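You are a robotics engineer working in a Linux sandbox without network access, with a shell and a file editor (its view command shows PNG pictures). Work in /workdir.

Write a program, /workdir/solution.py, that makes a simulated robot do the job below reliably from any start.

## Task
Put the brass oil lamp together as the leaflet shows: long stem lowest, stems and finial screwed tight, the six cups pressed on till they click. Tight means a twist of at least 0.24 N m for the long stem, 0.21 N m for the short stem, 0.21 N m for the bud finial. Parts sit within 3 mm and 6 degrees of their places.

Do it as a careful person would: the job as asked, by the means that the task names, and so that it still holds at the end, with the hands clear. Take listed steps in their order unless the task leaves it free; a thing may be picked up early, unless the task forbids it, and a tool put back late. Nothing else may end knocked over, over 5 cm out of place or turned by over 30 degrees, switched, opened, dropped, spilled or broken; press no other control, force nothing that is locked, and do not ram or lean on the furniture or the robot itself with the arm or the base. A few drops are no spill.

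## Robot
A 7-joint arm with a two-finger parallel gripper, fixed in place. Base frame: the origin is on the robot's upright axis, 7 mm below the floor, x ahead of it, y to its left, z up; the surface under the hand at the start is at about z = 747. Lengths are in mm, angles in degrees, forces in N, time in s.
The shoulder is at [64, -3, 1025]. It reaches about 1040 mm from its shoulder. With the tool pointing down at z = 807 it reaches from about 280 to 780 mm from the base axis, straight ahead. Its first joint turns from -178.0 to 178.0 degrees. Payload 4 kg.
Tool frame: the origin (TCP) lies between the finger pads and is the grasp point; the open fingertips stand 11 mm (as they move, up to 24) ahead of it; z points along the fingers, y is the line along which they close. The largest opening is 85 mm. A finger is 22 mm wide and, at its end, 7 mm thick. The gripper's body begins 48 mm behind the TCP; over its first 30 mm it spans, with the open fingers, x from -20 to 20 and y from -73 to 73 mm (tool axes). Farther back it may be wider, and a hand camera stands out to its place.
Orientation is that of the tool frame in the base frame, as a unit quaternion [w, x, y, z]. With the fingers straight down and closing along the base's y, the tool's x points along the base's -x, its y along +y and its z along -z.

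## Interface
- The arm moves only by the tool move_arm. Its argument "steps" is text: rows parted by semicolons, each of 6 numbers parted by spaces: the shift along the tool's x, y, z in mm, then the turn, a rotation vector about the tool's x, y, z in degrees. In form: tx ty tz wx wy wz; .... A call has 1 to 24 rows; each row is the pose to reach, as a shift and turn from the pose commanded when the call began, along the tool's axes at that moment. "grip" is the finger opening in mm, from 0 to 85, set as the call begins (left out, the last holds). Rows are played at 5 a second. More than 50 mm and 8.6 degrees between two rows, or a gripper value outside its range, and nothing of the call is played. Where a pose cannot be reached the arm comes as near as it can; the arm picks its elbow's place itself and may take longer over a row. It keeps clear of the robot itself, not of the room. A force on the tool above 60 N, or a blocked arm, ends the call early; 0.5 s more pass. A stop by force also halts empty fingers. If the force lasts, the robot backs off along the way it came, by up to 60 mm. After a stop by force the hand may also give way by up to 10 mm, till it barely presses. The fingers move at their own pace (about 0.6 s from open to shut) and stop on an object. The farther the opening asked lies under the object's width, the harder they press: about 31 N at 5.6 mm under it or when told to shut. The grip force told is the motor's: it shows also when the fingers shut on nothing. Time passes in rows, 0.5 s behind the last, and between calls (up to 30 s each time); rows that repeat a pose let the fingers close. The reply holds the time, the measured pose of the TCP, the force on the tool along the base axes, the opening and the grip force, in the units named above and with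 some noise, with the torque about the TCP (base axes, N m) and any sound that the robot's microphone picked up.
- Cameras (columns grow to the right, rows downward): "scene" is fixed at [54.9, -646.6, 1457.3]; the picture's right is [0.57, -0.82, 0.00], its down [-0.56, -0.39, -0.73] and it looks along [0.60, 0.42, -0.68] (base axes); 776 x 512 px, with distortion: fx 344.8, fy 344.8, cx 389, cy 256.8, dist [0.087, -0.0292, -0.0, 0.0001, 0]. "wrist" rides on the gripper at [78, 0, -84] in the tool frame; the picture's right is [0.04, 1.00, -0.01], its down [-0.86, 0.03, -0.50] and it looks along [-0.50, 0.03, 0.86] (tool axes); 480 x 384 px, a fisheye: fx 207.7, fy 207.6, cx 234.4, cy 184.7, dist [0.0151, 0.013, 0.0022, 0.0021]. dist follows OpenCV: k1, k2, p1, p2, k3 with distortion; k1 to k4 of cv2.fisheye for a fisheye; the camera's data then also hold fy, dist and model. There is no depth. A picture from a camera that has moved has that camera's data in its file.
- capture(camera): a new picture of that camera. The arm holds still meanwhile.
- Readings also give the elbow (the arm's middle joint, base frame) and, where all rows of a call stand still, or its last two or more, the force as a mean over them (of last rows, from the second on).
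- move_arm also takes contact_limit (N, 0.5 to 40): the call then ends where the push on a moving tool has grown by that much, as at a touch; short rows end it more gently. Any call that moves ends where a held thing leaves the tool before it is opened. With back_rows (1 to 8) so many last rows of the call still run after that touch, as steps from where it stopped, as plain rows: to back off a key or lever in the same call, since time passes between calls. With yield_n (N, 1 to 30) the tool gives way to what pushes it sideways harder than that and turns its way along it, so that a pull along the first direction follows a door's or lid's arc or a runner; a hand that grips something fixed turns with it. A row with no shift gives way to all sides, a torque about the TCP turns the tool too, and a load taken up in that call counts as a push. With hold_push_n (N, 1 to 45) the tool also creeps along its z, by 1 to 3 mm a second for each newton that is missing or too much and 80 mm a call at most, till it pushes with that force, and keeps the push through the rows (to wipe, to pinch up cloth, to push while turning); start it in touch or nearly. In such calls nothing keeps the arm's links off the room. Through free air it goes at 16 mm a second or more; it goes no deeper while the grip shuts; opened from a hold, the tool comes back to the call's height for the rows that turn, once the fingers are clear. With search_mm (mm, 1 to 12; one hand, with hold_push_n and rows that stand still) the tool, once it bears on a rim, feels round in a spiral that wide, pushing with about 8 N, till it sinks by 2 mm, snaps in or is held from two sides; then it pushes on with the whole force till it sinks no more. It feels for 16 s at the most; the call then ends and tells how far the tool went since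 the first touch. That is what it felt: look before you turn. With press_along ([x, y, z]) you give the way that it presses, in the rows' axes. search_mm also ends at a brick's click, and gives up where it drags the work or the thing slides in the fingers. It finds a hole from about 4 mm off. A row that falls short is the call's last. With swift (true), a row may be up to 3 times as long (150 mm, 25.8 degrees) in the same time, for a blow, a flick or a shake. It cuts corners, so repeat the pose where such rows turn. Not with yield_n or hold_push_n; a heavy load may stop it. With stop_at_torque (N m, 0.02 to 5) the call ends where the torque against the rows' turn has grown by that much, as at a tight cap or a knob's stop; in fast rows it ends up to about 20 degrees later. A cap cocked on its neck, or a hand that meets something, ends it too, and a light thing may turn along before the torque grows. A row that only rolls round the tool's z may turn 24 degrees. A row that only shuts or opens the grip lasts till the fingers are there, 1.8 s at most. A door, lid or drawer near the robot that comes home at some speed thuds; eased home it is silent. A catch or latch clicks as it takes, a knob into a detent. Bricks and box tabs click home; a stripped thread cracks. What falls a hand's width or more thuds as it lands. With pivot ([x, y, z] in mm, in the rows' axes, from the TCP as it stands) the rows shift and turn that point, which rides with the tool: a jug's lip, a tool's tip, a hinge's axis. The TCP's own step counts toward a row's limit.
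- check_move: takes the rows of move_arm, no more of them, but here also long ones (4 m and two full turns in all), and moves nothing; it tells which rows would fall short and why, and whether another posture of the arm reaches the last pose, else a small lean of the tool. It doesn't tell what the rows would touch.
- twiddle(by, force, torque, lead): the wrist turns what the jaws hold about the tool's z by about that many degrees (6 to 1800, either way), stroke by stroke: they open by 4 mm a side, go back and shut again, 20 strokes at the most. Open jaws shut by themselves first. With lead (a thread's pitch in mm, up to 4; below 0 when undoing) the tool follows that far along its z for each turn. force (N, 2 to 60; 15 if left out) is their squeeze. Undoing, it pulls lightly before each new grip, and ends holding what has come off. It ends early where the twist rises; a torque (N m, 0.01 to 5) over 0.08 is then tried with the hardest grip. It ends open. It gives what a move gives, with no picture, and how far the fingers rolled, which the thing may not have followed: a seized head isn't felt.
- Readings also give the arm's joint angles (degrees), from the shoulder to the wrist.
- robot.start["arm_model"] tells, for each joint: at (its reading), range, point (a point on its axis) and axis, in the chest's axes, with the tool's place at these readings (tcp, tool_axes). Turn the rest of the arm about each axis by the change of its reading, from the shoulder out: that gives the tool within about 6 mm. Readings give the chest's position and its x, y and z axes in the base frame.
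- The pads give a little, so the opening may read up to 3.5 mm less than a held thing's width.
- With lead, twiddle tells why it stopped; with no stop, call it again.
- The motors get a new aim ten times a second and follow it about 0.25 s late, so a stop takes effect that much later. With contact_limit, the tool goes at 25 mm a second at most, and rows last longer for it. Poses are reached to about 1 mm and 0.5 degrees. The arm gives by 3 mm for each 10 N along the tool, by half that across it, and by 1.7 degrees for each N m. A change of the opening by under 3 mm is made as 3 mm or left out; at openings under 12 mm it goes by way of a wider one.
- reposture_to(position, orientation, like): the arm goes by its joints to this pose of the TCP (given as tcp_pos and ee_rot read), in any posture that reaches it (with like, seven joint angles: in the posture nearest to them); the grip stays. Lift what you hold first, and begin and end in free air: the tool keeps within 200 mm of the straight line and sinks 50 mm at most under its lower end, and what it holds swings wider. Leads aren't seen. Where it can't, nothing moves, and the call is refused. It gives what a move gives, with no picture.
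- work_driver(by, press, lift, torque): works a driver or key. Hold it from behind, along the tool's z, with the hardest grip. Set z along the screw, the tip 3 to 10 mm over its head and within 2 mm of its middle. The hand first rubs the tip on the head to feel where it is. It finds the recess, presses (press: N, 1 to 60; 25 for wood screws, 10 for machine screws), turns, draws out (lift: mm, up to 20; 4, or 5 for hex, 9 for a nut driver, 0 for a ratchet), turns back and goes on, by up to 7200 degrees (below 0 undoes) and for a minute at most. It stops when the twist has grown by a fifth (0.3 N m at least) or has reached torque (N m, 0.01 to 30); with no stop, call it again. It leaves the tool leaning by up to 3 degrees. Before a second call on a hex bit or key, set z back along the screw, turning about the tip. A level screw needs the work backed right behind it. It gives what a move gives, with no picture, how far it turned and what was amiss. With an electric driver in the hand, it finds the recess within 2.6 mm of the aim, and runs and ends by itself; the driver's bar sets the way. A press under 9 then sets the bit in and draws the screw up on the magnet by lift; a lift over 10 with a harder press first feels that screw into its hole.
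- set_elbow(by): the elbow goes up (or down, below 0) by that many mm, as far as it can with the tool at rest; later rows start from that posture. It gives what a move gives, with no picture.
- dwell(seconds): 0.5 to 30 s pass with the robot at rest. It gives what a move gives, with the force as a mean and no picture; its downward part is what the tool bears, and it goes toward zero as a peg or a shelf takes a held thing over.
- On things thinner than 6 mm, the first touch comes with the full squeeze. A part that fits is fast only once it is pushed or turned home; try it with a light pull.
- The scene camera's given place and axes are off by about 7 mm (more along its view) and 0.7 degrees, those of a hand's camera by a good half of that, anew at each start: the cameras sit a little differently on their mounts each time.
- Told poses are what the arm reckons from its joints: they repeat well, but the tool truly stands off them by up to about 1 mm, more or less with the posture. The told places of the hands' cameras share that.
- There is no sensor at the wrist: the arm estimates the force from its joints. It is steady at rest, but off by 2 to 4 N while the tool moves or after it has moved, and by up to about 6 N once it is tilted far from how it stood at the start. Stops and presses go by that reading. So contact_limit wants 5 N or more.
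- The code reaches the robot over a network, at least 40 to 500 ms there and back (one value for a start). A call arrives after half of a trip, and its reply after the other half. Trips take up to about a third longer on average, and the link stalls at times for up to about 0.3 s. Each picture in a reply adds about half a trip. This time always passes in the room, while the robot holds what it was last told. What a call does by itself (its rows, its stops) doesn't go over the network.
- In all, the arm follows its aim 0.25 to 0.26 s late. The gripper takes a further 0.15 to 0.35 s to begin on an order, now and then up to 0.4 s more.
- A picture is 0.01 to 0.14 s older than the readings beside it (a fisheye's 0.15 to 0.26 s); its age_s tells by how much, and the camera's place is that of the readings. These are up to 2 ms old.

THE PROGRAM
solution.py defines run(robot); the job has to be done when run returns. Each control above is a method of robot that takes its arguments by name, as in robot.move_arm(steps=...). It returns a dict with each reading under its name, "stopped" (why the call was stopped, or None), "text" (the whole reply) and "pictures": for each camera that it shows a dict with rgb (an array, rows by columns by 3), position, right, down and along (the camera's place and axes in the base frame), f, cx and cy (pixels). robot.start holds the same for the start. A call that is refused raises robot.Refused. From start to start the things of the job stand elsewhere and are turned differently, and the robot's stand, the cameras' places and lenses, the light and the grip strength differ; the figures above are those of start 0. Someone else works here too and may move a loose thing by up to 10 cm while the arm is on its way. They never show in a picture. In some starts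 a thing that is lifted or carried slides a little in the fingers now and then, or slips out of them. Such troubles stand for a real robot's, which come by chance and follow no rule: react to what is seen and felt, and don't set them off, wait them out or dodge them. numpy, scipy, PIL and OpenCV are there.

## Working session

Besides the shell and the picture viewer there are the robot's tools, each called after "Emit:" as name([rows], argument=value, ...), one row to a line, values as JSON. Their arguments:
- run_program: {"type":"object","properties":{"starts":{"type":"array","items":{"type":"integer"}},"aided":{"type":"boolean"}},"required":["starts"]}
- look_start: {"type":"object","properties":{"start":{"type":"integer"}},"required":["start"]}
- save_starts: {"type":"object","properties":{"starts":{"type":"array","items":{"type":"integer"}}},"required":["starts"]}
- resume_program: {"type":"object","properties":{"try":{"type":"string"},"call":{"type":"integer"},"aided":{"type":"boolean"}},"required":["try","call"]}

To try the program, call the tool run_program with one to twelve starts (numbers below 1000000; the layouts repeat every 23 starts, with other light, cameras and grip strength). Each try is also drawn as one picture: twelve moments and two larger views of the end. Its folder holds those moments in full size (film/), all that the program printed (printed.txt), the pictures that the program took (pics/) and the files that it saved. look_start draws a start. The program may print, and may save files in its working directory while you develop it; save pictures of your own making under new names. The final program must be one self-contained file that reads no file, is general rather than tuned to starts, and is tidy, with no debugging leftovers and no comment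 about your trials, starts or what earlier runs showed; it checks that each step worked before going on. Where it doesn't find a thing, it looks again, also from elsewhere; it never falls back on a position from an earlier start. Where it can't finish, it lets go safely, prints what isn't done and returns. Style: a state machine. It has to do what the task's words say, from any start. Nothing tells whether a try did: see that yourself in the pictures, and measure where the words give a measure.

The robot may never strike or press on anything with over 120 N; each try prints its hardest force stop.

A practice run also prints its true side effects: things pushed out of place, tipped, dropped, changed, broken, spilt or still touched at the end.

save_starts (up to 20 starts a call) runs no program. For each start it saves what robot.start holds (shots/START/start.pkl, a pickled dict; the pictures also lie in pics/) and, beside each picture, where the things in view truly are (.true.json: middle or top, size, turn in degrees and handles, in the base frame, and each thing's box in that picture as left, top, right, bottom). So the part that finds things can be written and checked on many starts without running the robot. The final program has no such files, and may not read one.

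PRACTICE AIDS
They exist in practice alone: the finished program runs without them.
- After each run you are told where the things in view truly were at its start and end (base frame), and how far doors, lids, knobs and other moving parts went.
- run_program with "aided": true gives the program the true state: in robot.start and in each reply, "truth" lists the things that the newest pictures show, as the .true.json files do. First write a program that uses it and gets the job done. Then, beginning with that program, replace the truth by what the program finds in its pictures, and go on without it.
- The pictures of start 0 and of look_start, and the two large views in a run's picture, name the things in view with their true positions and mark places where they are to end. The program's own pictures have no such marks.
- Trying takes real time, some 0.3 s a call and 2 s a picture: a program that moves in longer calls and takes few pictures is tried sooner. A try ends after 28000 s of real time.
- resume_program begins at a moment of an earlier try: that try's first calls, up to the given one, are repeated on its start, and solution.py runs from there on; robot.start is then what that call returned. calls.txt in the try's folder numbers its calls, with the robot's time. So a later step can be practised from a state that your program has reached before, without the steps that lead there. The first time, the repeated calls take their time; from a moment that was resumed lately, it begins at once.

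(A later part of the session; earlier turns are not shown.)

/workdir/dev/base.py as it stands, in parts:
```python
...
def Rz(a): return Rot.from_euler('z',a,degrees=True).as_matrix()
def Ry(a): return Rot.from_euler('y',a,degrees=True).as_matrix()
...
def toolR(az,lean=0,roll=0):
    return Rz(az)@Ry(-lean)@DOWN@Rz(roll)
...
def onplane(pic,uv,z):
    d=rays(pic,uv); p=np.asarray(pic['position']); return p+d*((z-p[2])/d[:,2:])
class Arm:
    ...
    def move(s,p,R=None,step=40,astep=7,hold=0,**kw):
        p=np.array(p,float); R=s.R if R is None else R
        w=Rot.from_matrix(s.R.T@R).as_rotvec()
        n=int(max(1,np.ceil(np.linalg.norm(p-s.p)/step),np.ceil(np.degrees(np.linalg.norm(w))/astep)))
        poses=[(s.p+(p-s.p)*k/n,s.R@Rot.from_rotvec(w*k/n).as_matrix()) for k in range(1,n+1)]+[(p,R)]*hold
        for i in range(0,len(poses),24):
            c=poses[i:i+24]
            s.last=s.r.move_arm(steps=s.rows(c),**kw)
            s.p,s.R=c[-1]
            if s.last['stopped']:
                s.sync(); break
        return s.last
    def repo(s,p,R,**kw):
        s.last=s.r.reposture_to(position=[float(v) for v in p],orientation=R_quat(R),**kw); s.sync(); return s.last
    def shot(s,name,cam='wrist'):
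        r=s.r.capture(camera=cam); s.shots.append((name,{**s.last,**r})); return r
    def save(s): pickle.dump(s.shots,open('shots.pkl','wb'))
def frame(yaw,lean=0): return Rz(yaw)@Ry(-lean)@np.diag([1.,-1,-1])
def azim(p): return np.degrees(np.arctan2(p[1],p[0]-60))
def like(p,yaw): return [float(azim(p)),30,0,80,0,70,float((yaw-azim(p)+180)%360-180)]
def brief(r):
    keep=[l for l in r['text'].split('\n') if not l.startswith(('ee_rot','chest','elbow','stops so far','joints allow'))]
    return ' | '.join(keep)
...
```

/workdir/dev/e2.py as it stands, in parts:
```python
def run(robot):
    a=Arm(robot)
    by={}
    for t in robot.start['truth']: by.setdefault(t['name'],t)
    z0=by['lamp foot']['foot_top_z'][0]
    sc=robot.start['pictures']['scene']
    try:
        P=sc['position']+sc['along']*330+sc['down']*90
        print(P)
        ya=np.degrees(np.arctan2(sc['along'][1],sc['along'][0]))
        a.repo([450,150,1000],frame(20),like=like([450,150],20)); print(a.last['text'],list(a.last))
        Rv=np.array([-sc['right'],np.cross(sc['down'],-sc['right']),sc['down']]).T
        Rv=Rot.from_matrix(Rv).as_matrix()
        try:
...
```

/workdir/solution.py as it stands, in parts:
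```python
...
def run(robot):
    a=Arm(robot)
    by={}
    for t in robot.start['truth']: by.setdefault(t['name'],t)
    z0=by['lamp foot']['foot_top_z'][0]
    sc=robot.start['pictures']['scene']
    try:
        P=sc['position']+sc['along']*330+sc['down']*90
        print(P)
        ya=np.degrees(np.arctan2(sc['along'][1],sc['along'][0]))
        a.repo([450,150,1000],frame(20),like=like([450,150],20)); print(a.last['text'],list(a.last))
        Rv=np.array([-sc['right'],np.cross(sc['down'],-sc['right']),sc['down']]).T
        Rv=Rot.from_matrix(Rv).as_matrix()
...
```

View /tmp/m.png

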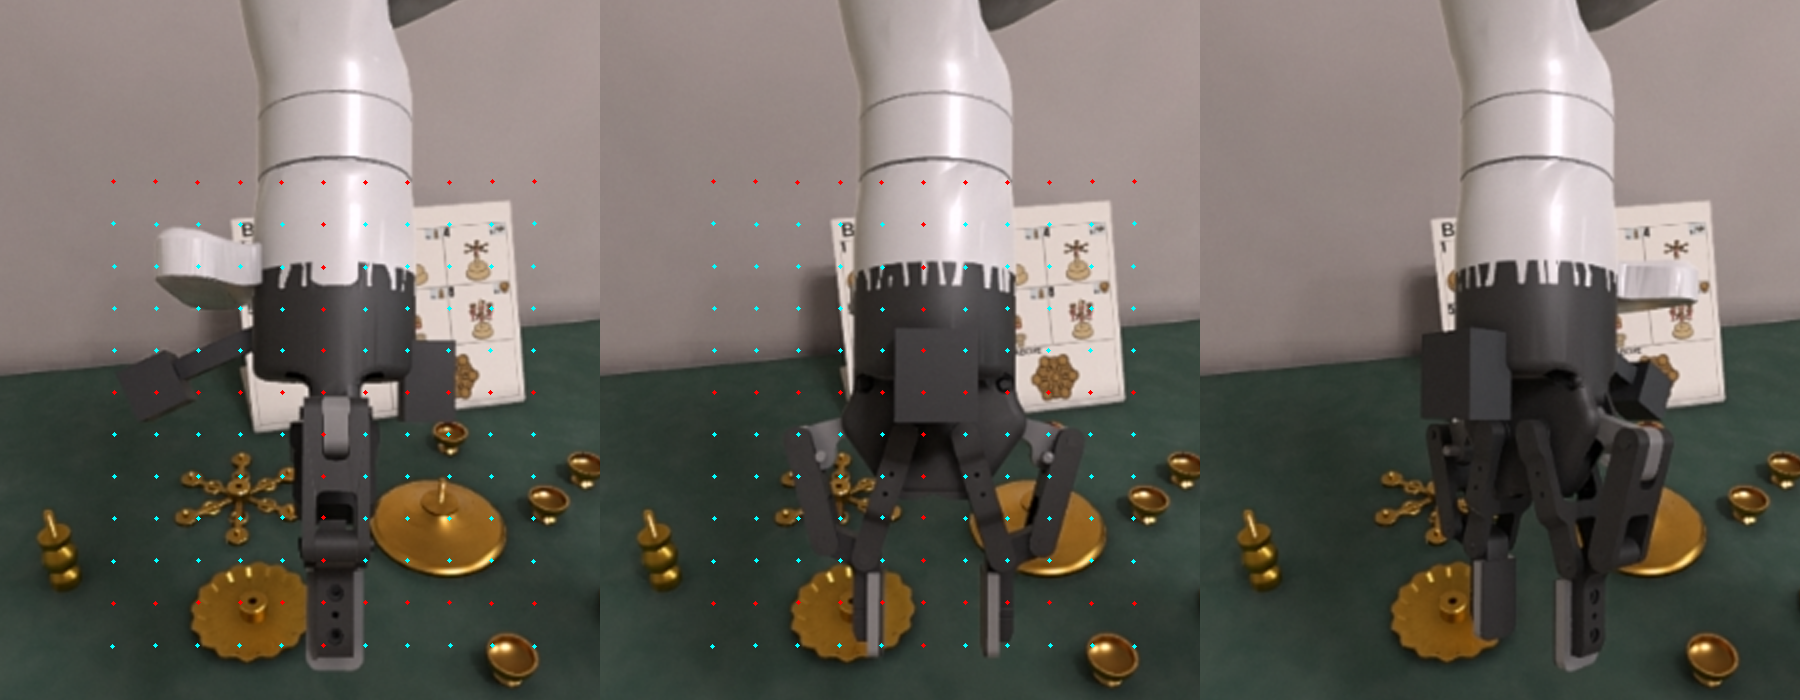

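```bash
cd /workdir; cat > /tmp/a.py <<'E'
import sys,json; sys.path.insert(0,'/workdir/dev')
from base import *
A={}
for s in range(23):
    T=json.load(open(f'shots/{s}/pics/000_scene.true.json'))['things']
    f=[t for t in T if t['name']=='lamp foot'][0]['size'][0]/144
    for t in T: A.setdefault(t['name'],[]).append(np.array(t['size'])/(f if t['name']!='leaflet' else 1))
for k,v in A.items(): print(k,np.mean(v,0),np.std(v,0))
S=pickle.load(open('runs/004_start5/shots.pkl','rb'))
S2=pickle.load(open('runs/005_start4/shots.pkl','rb'))
P=[S[20][1],S2[4][1],pickle.load(open('shots/11/start.pkl','rb')),pickle.load(open('shots/17/start.pkl','rb'))]
o=[]
for r in P:
    im=r['pictures']['wrist']['rgb'].astype(np.float32)
    b=cv2.GaussianBlur(im,(0,0),2)
    g=(b[...,1]>b[...,0]*1.05)&(b[...,1]>25)
    c=np.median(im[g],0); print(c)
    n=im/c
    d=n[...,0]-n[...,2]
    q=d/(n.mean(2)+.1)
    o.append(np.vstack([im[...,::-1],np.repeat(np.clip(q*150+50,0,255)[...,None],3,2)]))
cv2.imwrite('/tmp/m.png',np.hstack(o))
E
python3 /tmp/a.py
```

```text
lamp foot [144.   144.    68.03] [0.   0.   0.28]
drip pan [112.06 112.06  18.02] [0.29 0.29 0.28]
branch ring [155.98 138.27  18.02] [0.38 0.39 0.28]
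crown dish [55.92 55.92 18.02] [0.3  0.3  0.28]
long stem [32.98 32.98 90.07] [0.28 0.28 0.32]
short stem [29.06 29.06 74.03] [0.27 0.27 0.34]
bud finial [29.06 29.06 55.92] [0.27 0.27 0.3 ]
oil cup [40.92 40.92 27.07] [0.31 0.31 0.31]
[42. 57. 50.]
[49. 63. 51.]
[52. 56. 43.]
[72. 98. 65.][ WARN:0@0.357] global loadsave.cpp:1063 imwrite_ Unsupported depth image for selected encoder is fallbacked to CV_8U.
```

View /tmp/m.png

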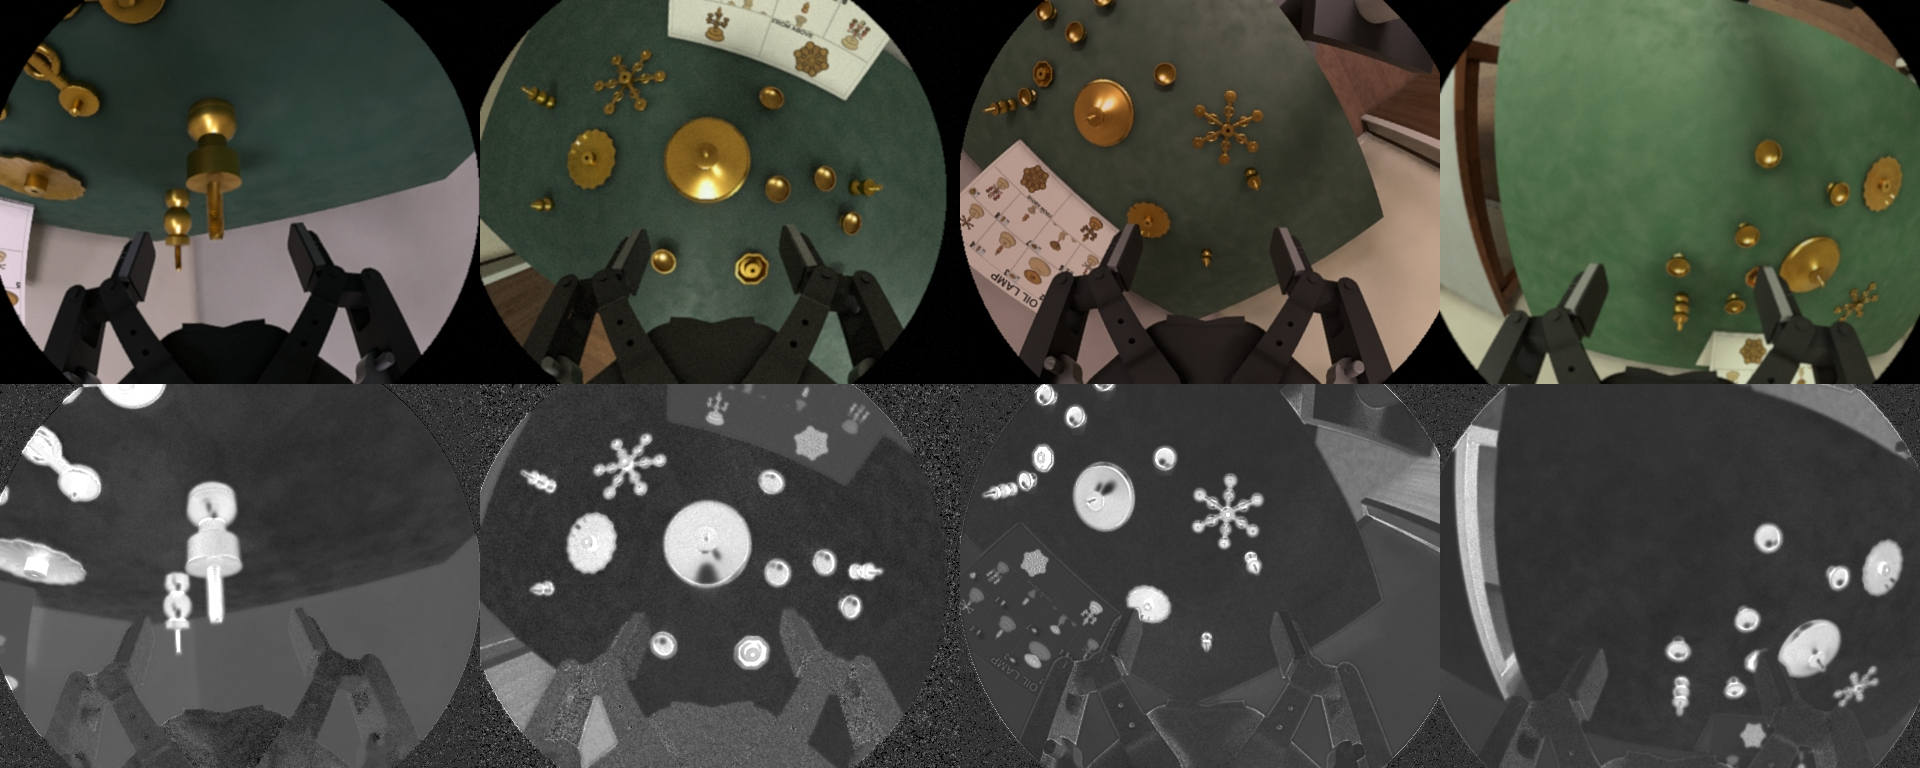

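```bash
cd /workdir/dev && python3 - <<'E'
s=open('base.py').read()
s=s.replace("if s.last['stopped']:","if s.last['stopped'] or 'out of reach' in s.last['text']:\n                print('STOP',brief(s.last))")
open('base.py','w').write(s)
E
cat > e3.py <<'E'
def run(robot):
    a=Arm(robot)
    by={}
    for t in robot.start['truth']: by.setdefault(t['name'],t)
    z0=by['lamp foot']['foot_top_z'][0]
    a.shots.append(('start',robot.start))
    try:
        a.repo([450,0,1000],frame(0),like=like([450,0],0))
        for n in ('bud finial','crown dish','oil cup','lamp foot','branch ring','drip pan','short stem','long stem'):
            t=by[n]; c=np.array(t['centre']); top=t['foot_top_z'][1]
            r=np.linalg.norm(c[:2]-[60,0]); az=azim(c)
            lean=max(0,np.degrees(np.arcsin((r+30-700)/310)))
            L=Rz(az)@Ry(-lean)@Rz(-az)
            P=np.r_[c[:2],top]
            a.move(np.r_[c[:2],z0+170],frame(az,max(lean,15)))
            for dy in (0,-120,0,120):
                R=L@frame(az+dy)
                a.move(P+[0,0,30]-Rz(az+dy)@[30,0,0],R,hold=2); a.shot(n+' top')
            a.move(np.r_[c[:2],z0+170],frame(az,max(lean,15)))
        a.repo([600,100,z0+200],toolR(10,40),like=[30,40,60,80,-70,60,-130])
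        for n in ('bud finial','crown dish','oil cup','lamp foot','branch ring','drip pan','short stem','long stem'):
            t=by[n]; c=np.array(t['centre']); top=t['foot_top_z'][1]
            az=azim(c); u=Rz(az)@[1,0,0]
            a.move(np.r_[c[:2],z0+170],toolR(az,42))
            for back,h in ((-15,max(top+5,z0+65)),(25,z0+62)):
                if n in('short stem','drip pan','lamp foot'): h=max(h,z0+75)
                a.move(np.r_[c[:2]-u[:2]*back,h],hold=2); a.shot(n+' side')
            a.move(np.r_[a.p[:2],z0+170])
    finally:
        a.save()
E
cat base.py e3.py > ../solution.py
```

```text
(no output)
```

Emit:
run_program(starts=[21], aided=true)

```text
start 21: the program ran to its end; ended at 246 s after 130 calls; force stops 0; side effects: none; picture: runs/006_start21/film.png
truly, at the start (base frame, mm): lamp foot middle [534.0, 358.0, 770.0], turned -67.0 degrees; drip pan middle [626.0, 581.0, 744.0], turned -63.0 degrees; branch ring middle [465.0, 514.0, 744.0], turned 61.0 degrees; crown dish middle [687.0, 188.0, 744.0], turned -50.0 degrees; long stem middle [323.0, 587.0, 781.0], turned -110.0 degrees; short stem middle [586.0, 770.0, 773.0], turned -97.0 degrees; bud finial middle [688.0, 122.0, 764.0], turned -80.0 degrees; oil cup middle [410.0, 314.0, 749.0], turned -92.0 degrees; oil cup middle [414.0, 119.0, 749.0], turned -96.0 degrees; oil cup middle [486.0, 31.0, 749.0], turned -41.0 degrees; oil cup middle [489.0, 227.0, 749.0], turned -92.0 degrees; oil cup middle [617.0, 235.0, 749.0], turned -102.0 degrees; oil cup middle [550.0, 76.0, 749.0], turned -120.0 degrees
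truly, at the end (base frame, mm): lamp foot middle [534.0, 358.0, 770.0], turned -67.0 degrees; drip pan middle [626.0, 581.0, 744.0], turned -63.0 degrees; branch ring middle [465.0, 514.0, 744.0], turned 61.0 degrees; crown dish middle [687.0, 188.0, 744.0], turned -50.0 degrees; long stem middle [323.0, 587.0, 781.0], turned -110.0 degrees; short stem middle [586.0, 770.0, 773.0], turned -97.0 degrees; bud finial middle [694.0, 119.0, 764.0], turned -84.0 degrees; oil cup middle [410.0, 314.0, 749.0], turned -92.0 degrees; oil cup middle [414.0, 119.0, 749.0], turned -96.0 degrees; oil cup middle [486.0, 31.0, 749.0], turned -41.0 degrees; oil cup middle [489.0, 227.0, 749.0], turned -92.0 degrees; oil cup middle [617.0, 235.0, 749.0], turned -102.0 degrees; oil cup middle [550.0, 76.0, 749.0], turned -120.0 degrees
STOP t: 208.2 | tcp_pos: [399.4, 303.7, 797.9] | contact_force: [2.1, -0.1, -1.4] | ft_torque: [-0.06, -0.05, 0.18] | opening: 85.1 | grasp_force: 0.1 | joint angles: [67.7, 46.0, 36.2, 145.0, -155.7, 52.4, -32.1] | out of reach, approached as far as the arm can: row 2 (row 2: joint 4 at its end (1 is at the shoulder); short by 9.0 mm and 0.0 degrees)
STOP t: 235.6 | tcp_pos: [592.0, 777.4, 837.0] | contact_force: [2.5, -0.6, -0.1] | ft_torque: [-0.05, 0.18, 0.32] | opening: 85.1 | grasp_force: 0.1 | joint angles: [55.5, 87.1, -45.8, 1.2, -133.6, -49.7, -1.0] | out of reach, approached as far as the arm can: row 3 (row 3: joint 4 at its end (1 is at the shoulder); short by 20.0 mm and 0.0 degrees)
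```

```bash
cd /workdir/dev && cat > vis0.py <<'E'
from base import *
from scipy.optimize import least_squares
TH=np.linspace(0,2*np.pi,48,endpoint=False)
class View:
    def __init__(s,pic):
        s.pic=pic; s.o=np.array(pic['position'],float)
        s.A=Rot.from_matrix(np.array([pic['right'],pic['down'],pic['along']]).T).as_matrix()
        im=pic['rgb'].astype(np.float32)
        b=cv2.GaussianBlur(im,(0,0),2)
        g=(b[...,1]>b[...,0]*1.02)&(b[...,1]>b[...,2])&(b[...,1]>20)&(2*b[...,1]>1.13*(b[...,0]+b[...,2]))
        s.c=np.median(im[g],0); n=im/s.c; s.n=n
        s.warm=n[...,0]-n[...,2]
        sm=cv2.GaussianBlur(n,(0,0),.6)
        s.q=(sm[...,0]-sm[...,2])/(sm.mean(2)+.1)
    def eye(s,m): return s.o+s.A@m[:3], s.A@Rot.from_rotvec(m[3:6],degrees=True).as_matrix()
    def px(s,P,m):
        o,A=s.eye(m); q=(P-o)@A; r=np.hypot(q[...,0],q[...,1])+1e-9; t=np.arctan2(r,q[...,2]); k=s.pic['dist']; t2=t*t
        d=t*(1+t2*(k[0]+t2*(k[1]+t2*(k[2]+t2*k[3]))))/r*(1+m[6]/100)
        return np.stack([q[...,0]*d*s.pic['f']+s.pic['cx']+m[7],q[...,1]*d*s.pic['fy']+s.pic['cy']+m[8]],-1)
def ring3(r,z,th): 
    r,z,th=np.broadcast_arrays(r,z,th); return np.stack([r*np.cos(th),r*np.sin(th),z],-1)
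def mask_of(v,m,prof,p,s):
    U=v.px(p+s*ring3(prof[:,:1],prof[:,1:],TH),m); M=np.zeros((384,480),np.uint8)
    U=np.round(U*8).astype(np.int32)
    for i in range(len(prof)-1): cv2.fillConvexPoly(M,cv2.convexHull(U[i:i+2].reshape(-1,2)),1,shift=3)
    return M
def samp(im,U): return cv2.remap(im,U[...,0].astype(np.float32),U[...,1].astype(np.float32),cv2.INTER_LINEAR,borderValue=0)
def outline(v,m,prof,p,s):
    "returns fractional profile index, theta, px, normal"
    e=(v.eye(m)[0]-p)/s; rho=np.hypot(e[0],e[1]); ph=np.arctan2(e[1],e[0])
    d=np.diff(prof,axis=0); nr,nz=d[:,1],-d[:,0]
    c=nr*prof[:-1,0]+nz*(prof[:-1,1]-e[2])
    front=(c[:,None]-nr[:,None]*rho*np.cos(TH-ph))<0
    i,j=np.nonzero(front[1:]!=front[:-1]); I=[i+1.]; T=[TH[j]]; G=[ring3(1,0,TH[j]+np.pi/2)]
    L=np.linalg.norm(d,axis=1); O=[ring3((nr/L)[i]+(nr/L)[i+1],(nz/L)[i]+(nz/L)[i+1],TH[j])]
    for k in np.nonzero(np.abs(c)<np.abs(nr)*rho)[0]:
        n=int(np.ceil(L[k]/2)); f=(np.arange(n)+.5)/n
        for sg in(-1,1):
            t=np.full(n,ph+sg*np.arccos(c[k]/nr[k]/rho)); I.append(k+f); T.append(t); G.append(ring3(d[k,0]/L[k],d[k,1]/L[k],t)); O.append(ring3(nr[k],nz[k],t))
    I,T,G,O=map(np.concatenate,(I,T,G,O))
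    X=pts(prof,I,T); N=np.cross(X-e,G); N*=np.sign((N*O).sum(1))[:,None]/np.linalg.norm(N,axis=1)[:,None]
    U=v.px(p+s*X,m); t=v.px(p+s*X+.1*G,m)-U; n=np.c_[t[:,1],-t[:,0]]; n/=np.linalg.norm(n,axis=1)[:,None]+1e-12
    n*=np.sign(((v.px(p+s*X+.1*N,m)-U)*n).sum(1))[:,None]
    M=mask_of(v,m,prof,p,s).astype(np.float32)
    ok=samp(M,U[:,None]+n[:,None]*np.array([1.8,3])[:,None]).max(1)<.5
    return I[ok],T[ok],U[ok],n[ok]
def pts(prof,I,T):
    k=np.arange(len(prof)); return ring3(np.interp(I,k,prof[:,0]),np.interp(I,k,prof[:,1]),T)
MODE=['q']
def edges(v,U,n,w):
    t=np.arange(-w-3,w+3.01,.25); S=U[:,None]+n[:,None]*t[:,None]
    q=samp(v.q,S); k=10
    score=np.minimum(q[:,:-2*k],.8)-2*np.maximum(q[:,2*k:]-.12,0)
    cross=(q[:,k:-k]>=.45)&(q[:,k+1:-k+1]<.45)&(score>.45)
    j=np.argmin(np.where(cross,np.abs(t[k:-k]),99),1); r=np.arange(len(U)); ok=cross[r,j]
    t0=t[j+k]+.25*(q[r,j+k]-.45)/(q[r,j+k]-q[r,j+k+1]+1e-6)
    t0=np.where(ok,t0,0)
    if MODE[0]!='q':
        tt=np.arange(-3.,3.01,.25); S=U[:,None]+n[:,None]*(t0[:,None]+tt)[...,None]
        if MODE[0]=='half': a=samp(v.warm,S); lv=(a[:,4]+a[:,-4:].mean(1))/2
        if MODE[0]=='qhalf': a=samp(v.q,S); lv=(a[:,2:7].mean(1)+a[:,-4:].mean(1))/2
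        if MODE[0]=='matte':
            c=samp(v.n,S); F=c[:,4:7].mean(1); a=-(c[...,2]-c[...,0]*(F[:,2]/(F[:,0]+1e-3))[:,None]); lv=a[:,-5:].mean(1)/2
        a=a-lv[:,None]; cr=(a[:,:-1]>0)&(a[:,1:]<=0); j=np.argmin(np.where(cr,np.abs(tt[:-1]+.3),99),1); ok&=cr[r,j]
        t0=t0+tt[j]+.25*a[r,j]/(a[r,j]-a[r,j+1]+1e-6)
    return ok,U+n*t0[:,None]
E
cat > prof0.py <<'E'
import numpy as np
P={
'lamp foot':[(0,0),(72,0),(72,4),(69,9),(43,23),(17,36),(19,38),(19,40),(4,40),(4,68),(0,68)],
'drip pan':[(0,0),(40,0),(54.5,7),(54.5,8),(14,8),(14,18),(0,18)],
'crown dish':[(0,0),(15,0),(22,5),(27,12),(27,14),(13,14),(13,18),(0,18)],
'long stem':[(0,0),(14.5,0),(14.5,6),(14,11),(12,15),(9,19),(10,22),(14,27),(16,32),(16.5,37),(15.5,42),(13,47),(9,52),(14.5,54),(14.5,62),(4,62),(4,90),(0,90)],
'short stem':[(0,0),(14.5,0),(14.5,6),(14,11),(12,16),(9,20),(9,31),(14.5,33),(14.5,46),(4,46),(4,74),(0,74)],
'bud finial':[(0,0),(14.5,0),(14.5,6),(14,11),(11,16),(6,19),(8,22),(12,26),(13.3,31),(12,36),(8,42),(4,49),(1,56),(0,56)],
'oil cup':[(0,0),(12.5,0),(12.5,1.5),(7,4),(7,9),(13,12),(17,16),(19.5,21),(20.5,25),(20.5,27),(0,27)],
}
P={k:np.array(v,float) for k,v in P.items()}
E
cat > fitprof.py <<'E'
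from vis0 import *
from prof0 import P
import sys
MODE[0]=sys.argv[1]
S=pickle.load(open('../runs/006_start21/shots.pkl','rb'))
truth=[t for t in S[0][1]['truth'] if t['name'] in P]
first={}
for t in truth: first.setdefault(t['name'],t)
names=list(first)
V=[(n.rsplit(' ',1)[0],View(r['pictures']['wrist']),n) for n,r in S[1:] if 'ring' not in n]
V=[(n+'2' if f=='bud finial side' else n,v,f) for n,v,f in V]
xy={n:np.array(first[n]['centre'][:2]) for n in names}; xy['bud finial2']=np.array([688.,122])
for n,r in S[1:]:
    if 'finial' in n: print(n,[t['centre'] for t in r['truth'] if 'finial' in t['name']])
keys=list(xy)
m=np.zeros(9); z0=735.; s=148/144; bias=0; P0={k:v.copy() for k,v in P.items()}
def pack(): return np.r_[m,z0,bias,np.concatenate([xy[k] for k in keys]),np.concatenate([P[k][1:-1].ravel() for k in names])]
def unpack(x):
    m=x[:9]; xy={k:x[11+2*i:13+2*i] for i,k in enumerate(keys)}; o=11+2*len(keys); Q={}
    for k in names:
        n=P0[k][1:-1].size; q=P0[k].copy(); q[1:-1]=x[o:o+n].reshape(-1,2); o+=n; Q[k]=q
    return m,x[9],x[10],xy,Q
x0=pack()
def sig(free):
    w=[]
    for k in names:
        a=np.full(P0[k][1:-1].shape,free); a[0,1]=a[-1,1]=.01
        if k not in('drip pan','crown dish'): a[P0[k][1:-1,0]==P0[k][:,0].max(),0]=.01
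        w.append(a.ravel())
    return np.r_[[4]*3,[.5]*3,float(sys.argv[2]),[float(sys.argv[2])*2]*2,5,.5,[5]*2*len(keys),np.concatenate(w)]
for it,(w,free) in enumerate(((14,.01),(8,.01),(5,.3),(4,1),(3,1),(2,1))):
    obs=[]
    for n,v,f in V:
        k=n.rstrip('2'); I,T,U,N=outline(v,m,P[k],np.r_[xy[n],z0],s); ok,E=edges(v,U,N,w)
        obs.append((n,k,v,I[ok],T[ok],E[ok],N[ok],.25 if k in('drip pan','crown dish') else 1))
    def res(x,split=False):
        m,z0,bias,xy,Q=unpack(x)
        r=[wt*(((E-v.px(np.r_[xy[n],z0]+s*pts(Q[k],I,T),m))*N).sum(1)-bias) for n,k,v,I,T,E,N,wt in obs]
        return r if split else np.concatenate(r)
    x=pack(); sg=sig(free)
    for _ in range(2):
        r=res(x); J=np.array([(res(x+1e-3*e)-r)/1e-3 for e in np.eye(len(x))]).T; dx=np.zeros(len(x))
        for _ in range(8):
            W=1/(1+((r+J@dx)/(w/5))**2)/.5**2
            dx=-np.linalg.solve(J.T@(J*W[:,None])+np.diag(1/sg**2),J.T@(W*r)+(x-x0)/sg**2)
        x=x+dx
    m,z0,bias,xy,P=unpack(x); r=res(x)
print(it,len(r),'mad',np.median(abs(r)),'m',m,z0,bias)
print({k:xy[k]-first[k.rstrip('2')]['centre'][:2] for k in keys})
if len(sys.argv)>3:
    for k in names: print(k,np.round(P[k],1).tolist())
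    o=[]
    for n,v,f in V:
        k=n.rstrip('2'); I,T,U,N=outline(v,m,P[k],np.r_[xy[n],z0],s)
        c=(U.max(0)+U.min(0))/2; h=(U.max(0)-U.min(0)).max()/2+8; z=150/h
        im=cv2.warpAffine(v.pic['rgb'][:,:,::-1],np.array([[z,0,150-c[0]*z],[0,z,150-c[1]*z]]),(300,300),flags=cv2.INTER_CUBIC)
        for u in (U-c)*z+150: cv2.circle(im,tuple(np.round(u).astype(int)),1,(255,0,255),-1)
        o.append(im)
    cv2.imwrite('/tmp/m.png',np.hstack([np.vstack([o[i*6+j] for j in (0,4,5)]) for i in range(7)]))
E
for m in q half qhalf matte; do for f in .01 1; do echo $m $f; python3 fitprof.py $m $f; done; done; python3 fitprof.py matte 1 show
```

```text
q .01
bud finial top [[688.0, 122.0, 764.0]]
bud finial top [[688.0, 122.0, 764.0]]
bud finial top [[688.0, 122.0, 764.0]]
bud finial top [[688.0, 122.0, 764.0]]
bud finial side [[694.0, 119.0, 764.0]]
bud finial side [[694.0, 119.0, 764.0]]
q 1
bud finial top [[688.0, 122.0, 764.0]]
bud finial top [[688.0, 122.0, 764.0]]
bud finial top [[688.0, 122.0, 764.0]]
bud finial top [[688.0, 122.0, 764.0]]
bud finial side [[694.0, 119.0, 764.0]]
bud finial side [[694.0, 119.0, 764.0]]
half .01
bud finial top [[688.0, 122.0, 764.0]]
bud finial top [[688.0, 122.0, 764.0]]
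bud finial top [[688.0, 122.0, 764.0]]
bud finial top [[688.0, 122.0, 764.0]]
bud finial side [[694.0, 119.0, 764.0]]
bud finial side [[694.0, 119.0, 764.0]]
half 1
bud finial top [[688.0, 122.0, 764.0]]
bud finial top [[688.0, 122.0, 764.0]]
bud finial top [[688.0, 122.0, 764.0]]
bud finial top [[688.0, 122.0, 764.0]]
bud finial side [[694.0, 119.0, 764.0]]
bud finial side [[694.0, 119.0, 764.0]]
qhalf .01
bud finial top [[688.0, 122.0, 764.0]]
bud finial top [[688.0, 122.0, 764.0]]
bud finial top [[688.0, 122.0, 764.0]]
bud finial top [[688.0, 122.0, 764.0]]
bud finial side [[694.0, 119.0, 764.0]]
bud finial side [[694.0, 119.0, 764.0]]
qhalf 1
bud finial top [[688.0, 122.0, 764.0]]
bud finial top [[688.0, 122.0, 764.0]]
bud finial top [[688.0, 122.0, 764.0]]
bud finial top [[688.0, 122.0, 764.0]]
bud finial side [[694.0, 119.0, 764.0]]
bud finial side [[694.0, 119.0, 764.0]]
matte .01
bud finial top [[688.0, 122.0, 764.0]]
bud finial top [[688.0, 122.0, 764.0]]
bud finial top [[688.0, 122.0, 764.0]]
bud finial top [[688.0, 122.0, 764.0]]
bud finial side [[694.0, 119.0, 764.0]]
bud finial side [[694.0, 119.0, 764.0]]
matte 1
bud finial top [[688.0, 122.0, 764.0]]
bud finial top [[688.0, 122.0, 764.0]]
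bud finial top [[688.0, 122.0, 764.0]]
bud finial top [[688.0, 122.0, 764.0]]
bud finial side [[694.0, 119.0, 764.0]]
bud finial side [[694.0, 119.0, 764.0]]
bud finial top [[688.0, 122.0, 764.0]]
bud finial top [[688.0, 122.0, 764.0]]
bud finial top [[688.0, 122.0, 764.0]]
bud finial top [[688.0, 122.0, 764.0]]
bud finial side [[694.0, 119.0, 764.0]]
bud finial side [[694.0, 119.0, 764.0]]/workdir/dev/fitprof.py:45: RuntimeWarning: divide by zero encountered in divide
  dx=-np.linalg.solve(J.T@(J*W[:,None])+np.diag(1/sg**2),J.T@(W*r)+(x-x0)/sg**2)
/workdir/dev/fitprof.py:45: RuntimeWarning: invalid value encountered in divide
  dx=-np.linalg.solve(J.T@(J*W[:,None])+np.diag(1/sg**2),J.T@(W*r)+(x-x0)/sg**2)
/workdir/dev/vis0.py:24: RuntimeWarning: invalid value encountered in cast
  U=np.round(U*8).astype(np.int32)
Traceback (most recent call last):
  File "/workdir/dev/fitprof.py", line 34, in <module>
    k=n.rstrip('2'); I,T,U,N=outline(v,m,P[k],np.r_[xy[n],z0],s); ok,E=edges(v,U,N,w)
                             ~~~~~~~^^^^^^^^^^^^^^^^^^^^^^^^^^^^
  File "/workdir/dev/vis0.py", line 45, in outline
    ok=samp(M,U[:,None]+n[:,None]*np.array([1.8,3])[:,None]).max(1)<.5
       ~~~~^^^^^^^^^^^^^^^^^^^^^^^^^^^^^^^^^^^^^^^^^^^^^^^^^
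  File "/workdir/dev/vis0.py", line 27, in samp
    def samp(im,U): return cv2.remap(im,U[...,0].astype(np.float32),U[...,1].astype(np.float32),cv2.INTER_LINEAR,borderValue=0)
                           ~~~~~~~~~^^^^^^^^^^^^^^^^^^^^^^^^^^^^^^^^^^^^^^^^^^^^^^^^^^^^^^^^^^^^^^^^^^^^^^^^^^^^^^^^^^^^^^^^^^^
cv2.error: OpenCV(4.12.0) /io/opencv/modules/imgproc/src/imgwarp.cpp:1703: error: (-215:Assertion failed) !_map1.empty() in function 'remap'

/workdir/dev/fitprof.py:45: RuntimeWarning: divide by zero encountered in divide
  dx=-np.linalg.solve(J.T@(J*W[:,None])+np.diag(1/sg**2),J.T@(W*r)+(x-x0)/sg**2)
/workdir/dev/fitprof.py:45: RuntimeWarning: invalid value encountered in divide
  dx=-np.linalg.solve(J.T@(J*W[:,None])+np.diag(1/sg**2),J.T@(W*r)+(x-x0)/sg**2)
/workdir/dev/vis0.py:24: RuntimeWarning: invalid value encountered in cast
  U=np.round(U*8).astype(np.int32)
Traceback (most recent call last):
  File "/workdir/dev/fitprof.py", line 34, in <module>
    k=n.rstrip('2'); I,T,U,N=outline(v,m,P[k],np.r_[xy[n],z0],s); ok,E=edges(v,U,N,w)
                             ~~~~~~~^^^^^^^^^^^^^^^^^^^^^^^^^^^^
  File "/workdir/dev/vis0.py", line 45, in outline
    ok=samp(M,U[:,None]+n[:,None]*np.array([1.8,3])[:,None]).max(1)<.5
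       ~~~~^^^^^^^^^^^^^^^^^^^^^^^^^^^^^^^^^^^^^^^^^^^^^^^^^
  File "/workdir/dev/vis0.py", line 27, in samp
    def samp(im,U): return cv2.remap(im,U[...,0].astype(np.float32),U[...,1].astype(np.float32),cv2.INTER_LINEAR,borderValue=0)
                           ~~~~~~~~~^^^^^^^^^^^^^^^^^^^^^^^^^^^^^^^^^^^^^^^^^^^^^^^^^^^^^^^^^^^^^^^^^^^^^^^^^^^^^^^^^^^^^^^^^^^
cv2.error: OpenCV(4.12.0) /io/opencv/modules/imgproc/src/imgwarp.cpp:1703: error: (-215:Assertion failed) !_map1.empty() in function 'remap'

/workdir/dev/fitprof.py:45: RuntimeWarning: divide by zero encountered in divide
  dx=-np.linalg.solve(J.T@(J*W[:,None])+np.diag(1/sg**2),J.T@(W*r)+(x-x0)/sg**2)
/workdir/dev/fitprof.py:45: RuntimeWarning: invalid value encountered in divide
  dx=-np.linalg.solve(J.T@(J*W[:,None])+np.diag(1/sg**2),J.T@(W*r)+(x-x0)/sg**2)
/workdir/dev/vis0.py:24: RuntimeWarning: invalid value encountered in cast
  U=np.round(U*8).astype(np.int32)
Traceback (most recent call last):
  File "/workdir/dev/fitprof.py", line 34, in <module>
    k=n.rstrip('2'); I,T,U,N=outline(v,m,P[k],np.r_[xy[n],z0],s); ok,E=edges(v,U,N,w)
                             ~~~~~~~^^^^^^^^^^^^^^^^^^^^^^^^^^^^
  File "/workdir/dev/vis0.py", line 45, in outline
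    ok=samp(M,U[:,None]+n[:,None]*np.array([1.8,3])[:,None]).max(1)<.5
       ~~~~^^^^^^^^^^^^^^^^^^^^^^^^^^^^^^^^^^^^^^^^^^^^^^^^^
  File "/workdir/dev/vis0.py", line 27, in samp
    def samp(im,U): return cv2.remap(im,U[...,0].astype(np.float32),U[...,1].astype(np.float32),cv2.INTER_LINEAR,borderValue=0)
                           ~~~~~~~~~^^^^^^^^^^^^^^^^^^^^^^^^^^^^^^^^^^^^^^^^^^^^^^^^^^^^^^^^^^^^^^^^^^^^^^^^^^^^^^^^^^^^^^^^^^^
cv2.error: OpenCV(4.12.0) /io/opencv/modules/imgproc/src/imgwarp.cpp:1703: error: (-215:Assertion failed) !_map1.empty() in function 'remap'

/workdir/dev/fitprof.py:45: RuntimeWarning: divide by zero encountered in divide
  dx=-np.linalg.solve(J.T@(J*W[:,None])+np.diag(1/sg**2),J.T@(W*r)+(x-x0)/sg**2)
/workdir/dev/fitprof.py:45: RuntimeWarning: invalid value encountered in divide
  dx=-np.linalg.solve(J.T@(J*W[:,None])+np.diag(1/sg**2),J.T@(W*r)+(x-x0)/sg**2)
/workdir/dev/vis0.py:24: RuntimeWarning: invalid value encountered in cast
  U=np.round(U*8).astype(np.int32)
Traceback (most recent call last):
  File "/workdir/dev/fitprof.py", line 34, in <module>
    k=n.rstrip('2'); I,T,U,N=outline(v,m,P[k],np.r_[xy[n],z0],s); ok,E=edges(v,U,N,w)
                             ~~~~~~~^^^^^^^^^^^^^^^^^^^^^^^^^^^^
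  File "/workdir/dev/vis0.py", line 45, in outline
    ok=samp(M,U[:,None]+n[:,None]*np.array([1.8,3])[:,None]).max(1)<.5
       ~~~~^^^^^^^^^^^^^^^^^^^^^^^^^^^^^^^^^^^^^^^^^^^^^^^^^
  File "/workdir/dev/vis0.py", line 27, in samp
    def samp(im,U): return cv2.remap(im,U[...,0].astype(np.float32),U[...,1].astype(np.float32),cv2.INTER_LINEAR,borderValue=0)
                           ~~~~~~~~~^^^^^^^^^^^^^^^^^^^^^^^^^^^^^^^^^^^^^^^^^^^^^^^^^^^^^^^^^^^^^^^^^^^^^^^^^^^^^^^^^^^^^^^^^^^
cv2.error: OpenCV(4.12.0) /io/opencv/modules/imgproc/src/imgwarp.cpp:1703: error: (-215:Assertion failed) !_map1.empty() in function 'remap'

/workdir/dev/fitprof.py:45: RuntimeWarning: divide by zero encountered in divide
  dx=-np.linalg.solve(J.T@(J*W[:,None])+np.diag(1/sg**2),J.T@(W*r)+(x-x0)/sg**2)
/workdir/dev/fitprof.py:45: RuntimeWarning: invalid value encountered in divide
  dx=-np.linalg.solve(J.T@(J*W[:,None])+np.diag(1/sg**2),J.T@(W*r)+(x-x0)/sg**2)
/workdir/dev/vis0.py:24: RuntimeWarning: invalid value encountered in cast
  U=np.round(U*8).astype(np.int32)
Traceback (most recent call last):
  File "/workdir/dev/fitprof.py", line 34, in <module>
    k=n.rstrip('2'); I,T,U,N=outline(v,m,P[k],np.r_[xy[n],z0],s); ok,E=edges(v,U,N,w)
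                             ~~~~~~~^^^^^^^^^^^^^^^^^^^^^^^^^^^^
  File "/workdir/dev/vis0.py", line 45, in outline
    ok=samp(M,U[:,None]+n[:,None]*np.array([1.8,3])[:,None]).max(1)<.5
       ~~~~^^^^^^^^^^^^^^^^^^^^^^^^^^^^^^^^^^^^^^^^^^^^^^^^^
  File "/workdir/dev/vis0.py", line 27, in samp
    def samp(im,U): return cv2.remap(im,U[...,0].astype(np.float32),U[...,1].astype(np.float32),cv2.INTER_LINEAR,borderValue=0)
                           ~~~~~~~~~^^^^^^^^^^^^^^^^^^^^^^^^^^^^^^^^^^^^^^^^^^^^^^^^^^^^^^^^^^^^^^^^^^^^^^^^^^^^^^^^^^^^^^^^^^^
cv2.error: OpenCV(4.12.0) /io/opencv/modules/imgproc/src/imgwarp.cpp:1703: error: (-215:Assertion failed) !_map1.empty() in function 'remap'

/workdir/dev/fitprof.py:45: RuntimeWarning: divide by zero encountered in divide
  dx=-np.linalg.solve(J.T@(J*W[:,None])+np.diag(1/sg**2),J.T@(W*r)+(x-x0)/sg**2)
/workdir/dev/fitprof.py:45: RuntimeWarning: invalid value encountered in divide
  dx=-np.linalg.solve(J.T@(J*W[:,None])+np.diag(1/sg**2),J.T@(W*r)+(x-x0)/sg**2)
/workdir/dev/vis0.py:24: RuntimeWarning: invalid value encountered in cast
  U=np.round(U*8).astype(np.int32)
Traceback (most recent call last):
  File "/workdir/dev/fitprof.py", line 34, in <module>
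    k=n.rstrip('2'); I,T,U,N=outline(v,m,P[k],np.r_[xy[n],z0],s); ok,E=edges(v,U,N,w)
                             ~~~~~~~^^^^^^^^^^^^^^^^^^^^^^^^^^^^
  File "/workdir/dev/vis0.py", line 45, in outline
    ok=samp(M,U[:,None]+n[:,None]*np.array([1.8,3])[:,None]).max(1)<.5
       ~~~~^^^^^^^^^^^^^^^^^^^^^^^^^^^^^^^^^^^^^^^^^^^^^^^^^
  File "/workdir/dev/vis0.py", line 27, in samp
    def samp(im,U): return cv2.remap(im,U[...,0].astype(np.float32),U[...,1].astype(np.float32),cv2.INTER_LINEAR,borderValue=0)
                           ~~~~~~~~~^^^^^^^^^^^^^^^^^^^^^^^^^^^^^^^^^^^^^^^^^^^^^^^^^^^^^^^^^^^^^^^^^^^^^^^^^^^^^^^^^^^^^^^^^^^
cv2.error: OpenCV(4.12.0) /io/opencv/modules/imgproc/src/imgwarp.cpp:1703: error: (-215:Assertion failed) !_map1.empty() in function 'remap'

/workdir/dev/fitprof.py:45: RuntimeWarning: divide by zero encountered in divide
  dx=-np.linalg.solve(J.T@(J*W[:,None])+np.diag(1/sg**2),J.T@(W*r)+(x-x0)/sg**2)
/workdir/dev/fitprof.py:45: RuntimeWarning: invalid value encountered in divide
  dx=-np.linalg.solve(J.T@(J*W[:,None])+np.diag(1/sg**2),J.T@(W*r)+(x-x0)/sg**2)
/workdir/dev/vis0.py:24: RuntimeWarning: invalid value encountered in cast
  U=np.round(U*8).astype(np.int32)
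Traceback (most recent call last):
  File "/workdir/dev/fitprof.py", line 34, in <module>
    k=n.rstrip('2'); I,T,U,N=outline(v,m,P[k],np.r_[xy[n],z0],s); ok,E=edges(v,U,N,w)
                             ~~~~~~~^^^^^^^^^^^^^^^^^^^^^^^^^^^^
  File "/workdir/dev/vis0.py", line 45, in outline
    ok=samp(M,U[:,None]+n[:,None]*np.array([1.8,3])[:,None]).max(1)<.5
       ~~~~^^^^^^^^^^^^^^^^^^^^^^^^^^^^^^^^^^^^^^^^^^^^^^^^^
  File "/workdir/dev/vis0.py", line 27, in samp
    def samp(im,U): return cv2.remap(im,U[...,0].astype(np.float32),U[...,1].astype(np.float32),cv2.INTER_LINEAR,borderValue=0)
                           ~~~~~~~~~^^^^^^^^^^^^^^^^^^^^^^^^^^^^^^^^^^^^^^^^^^^^^^^^^^^^^^^^^^^^^^^^^^^^^^^^^^^^^^^^^^^^^^^^^^^
cv2.error: OpenCV(4.12.0) /io/opencv/modules/imgproc/src/imgwarp.cpp:1703: error: (-215:Assertion failed) !_map1.empty() in function 'remap'

/workdir/dev/fitprof.py:45: RuntimeWarning: divide by zero encountered in divide
  dx=-np.linalg.solve(J.T@(J*W[:,None])+np.diag(1/sg**2),J.T@(W*r)+(x-x0)/sg**2)
/workdir/dev/fitprof.py:45: RuntimeWarning: invalid value encountered in divide
  dx=-np.linalg.solve(J.T@(J*W[:,None])+np.diag(1/sg**2),J.T@(W*r)+(x-x0)/sg**2)
/workdir/dev/vis0.py:24: RuntimeWarning: invalid value encountered in cast
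  U=np.round(U*8).astype(np.int32)
Traceback (most recent call last):
  File "/workdir/dev/fitprof.py", line 34, in <module>
    k=n.rstrip('2'); I,T,U,N=outline(v,m,P[k],np.r_[xy[n],z0],s); ok,E=edges(v,U,N,w)
                             ~~~~~~~^^^^^^^^^^^^^^^^^^^^^^^^^^^^
  File "/workdir/dev/vis0.py", line 45, in outline
    ok=samp(M,U[:,None]+n[:,None]*np.array([1.8,3])[:,None]).max(1)<.5
       ~~~~^^^^^^^^^^^^^^^^^^^^^^^^^^^^^^^^^^^^^^^^^^^^^^^^^
  File "/workdir/dev/vis0.py", line 27, in samp
    def samp(im,U): return cv2.remap(im,U[...,0].astype(np.float32),U[...,1].astype(np.float32),cv2.INTER_LINEAR,borderValue=0)
                           ~~~~~~~~~^^^^^^^^^^^^^^^^^^^^^^^^^^^^^^^^^^^^^^^^^^^^^^^^^^^^^^^^^^^^^^^^^^^^^^^^^^^^^^^^^^^^^^^^^^^
cv2.error: OpenCV(4.12.0) /io/opencv/modules/imgproc/src/imgwarp.cpp:1703: error: (-215:Assertion failed) !_map1.empty() in function 'remap'

/workdir/dev/fitprof.py:45: RuntimeWarning: divide by zero encountered in divide
  dx=-np.linalg.solve(J.T@(J*W[:,None])+np.diag(1/sg**2),J.T@(W*r)+(x-x0)/sg**2)
/workdir/dev/fitprof.py:45: RuntimeWarning: invalid value encountered in divide
  dx=-np.linalg.solve(J.T@(J*W[:,None])+np.diag(1/sg**2),J.T@(W*r)+(x-x0)/sg**2)
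/workdir/dev/vis0.py:24: RuntimeWarning: invalid value encountered in cast
  U=np.round(U*8).astype(np.int32)
Traceback (most recent call last):
  File "/workdir/dev/fitprof.py", line 34, in <module>
    k=n.rstrip('2'); I,T,U,N=outline(v,m,P[k],np.r_[xy[n],z0],s); ok,E=edges(v,U,N,w)
                             ~~~~~~~^^^^^^^^^^^^^^^^^^^^^^^^^^^^
  File "/workdir/dev/vis0.py", line 45, in outline
    ok=samp(M,U[:,None]+n[:,None]*np.array([1.8,3])[:,None]).max(1)<.5
       ~~~~^^^^^^^^^^^^^^^^^^^^^^^^^^^^^^^^^^^^^^^^^^^^^^^^^
  File "/workdir/dev/vis0.py", line 27, in samp
    def samp(im,U): return cv2.remap(im,U[...,0].astype(np.float32),U[...,1].astype(np.float32),cv2.INTER_LINEAR,borderValue=0)
                           ~~~~~~~~~^^^^^^^^^^^^^^^^^^^^^^^^^^^^^^^^^^^^^^^^^^^^^^^^^^^^^^^^^^^^^^^^^^^^^^^^^^^^^^^^^^^^^^^^^^^
cv2.error: OpenCV(4.12.0) /io/opencv/modules/imgproc/src/imgwarp.cpp:1703: error: (-215:Assertion failed) !_map1.empty() in function 'remap'
```

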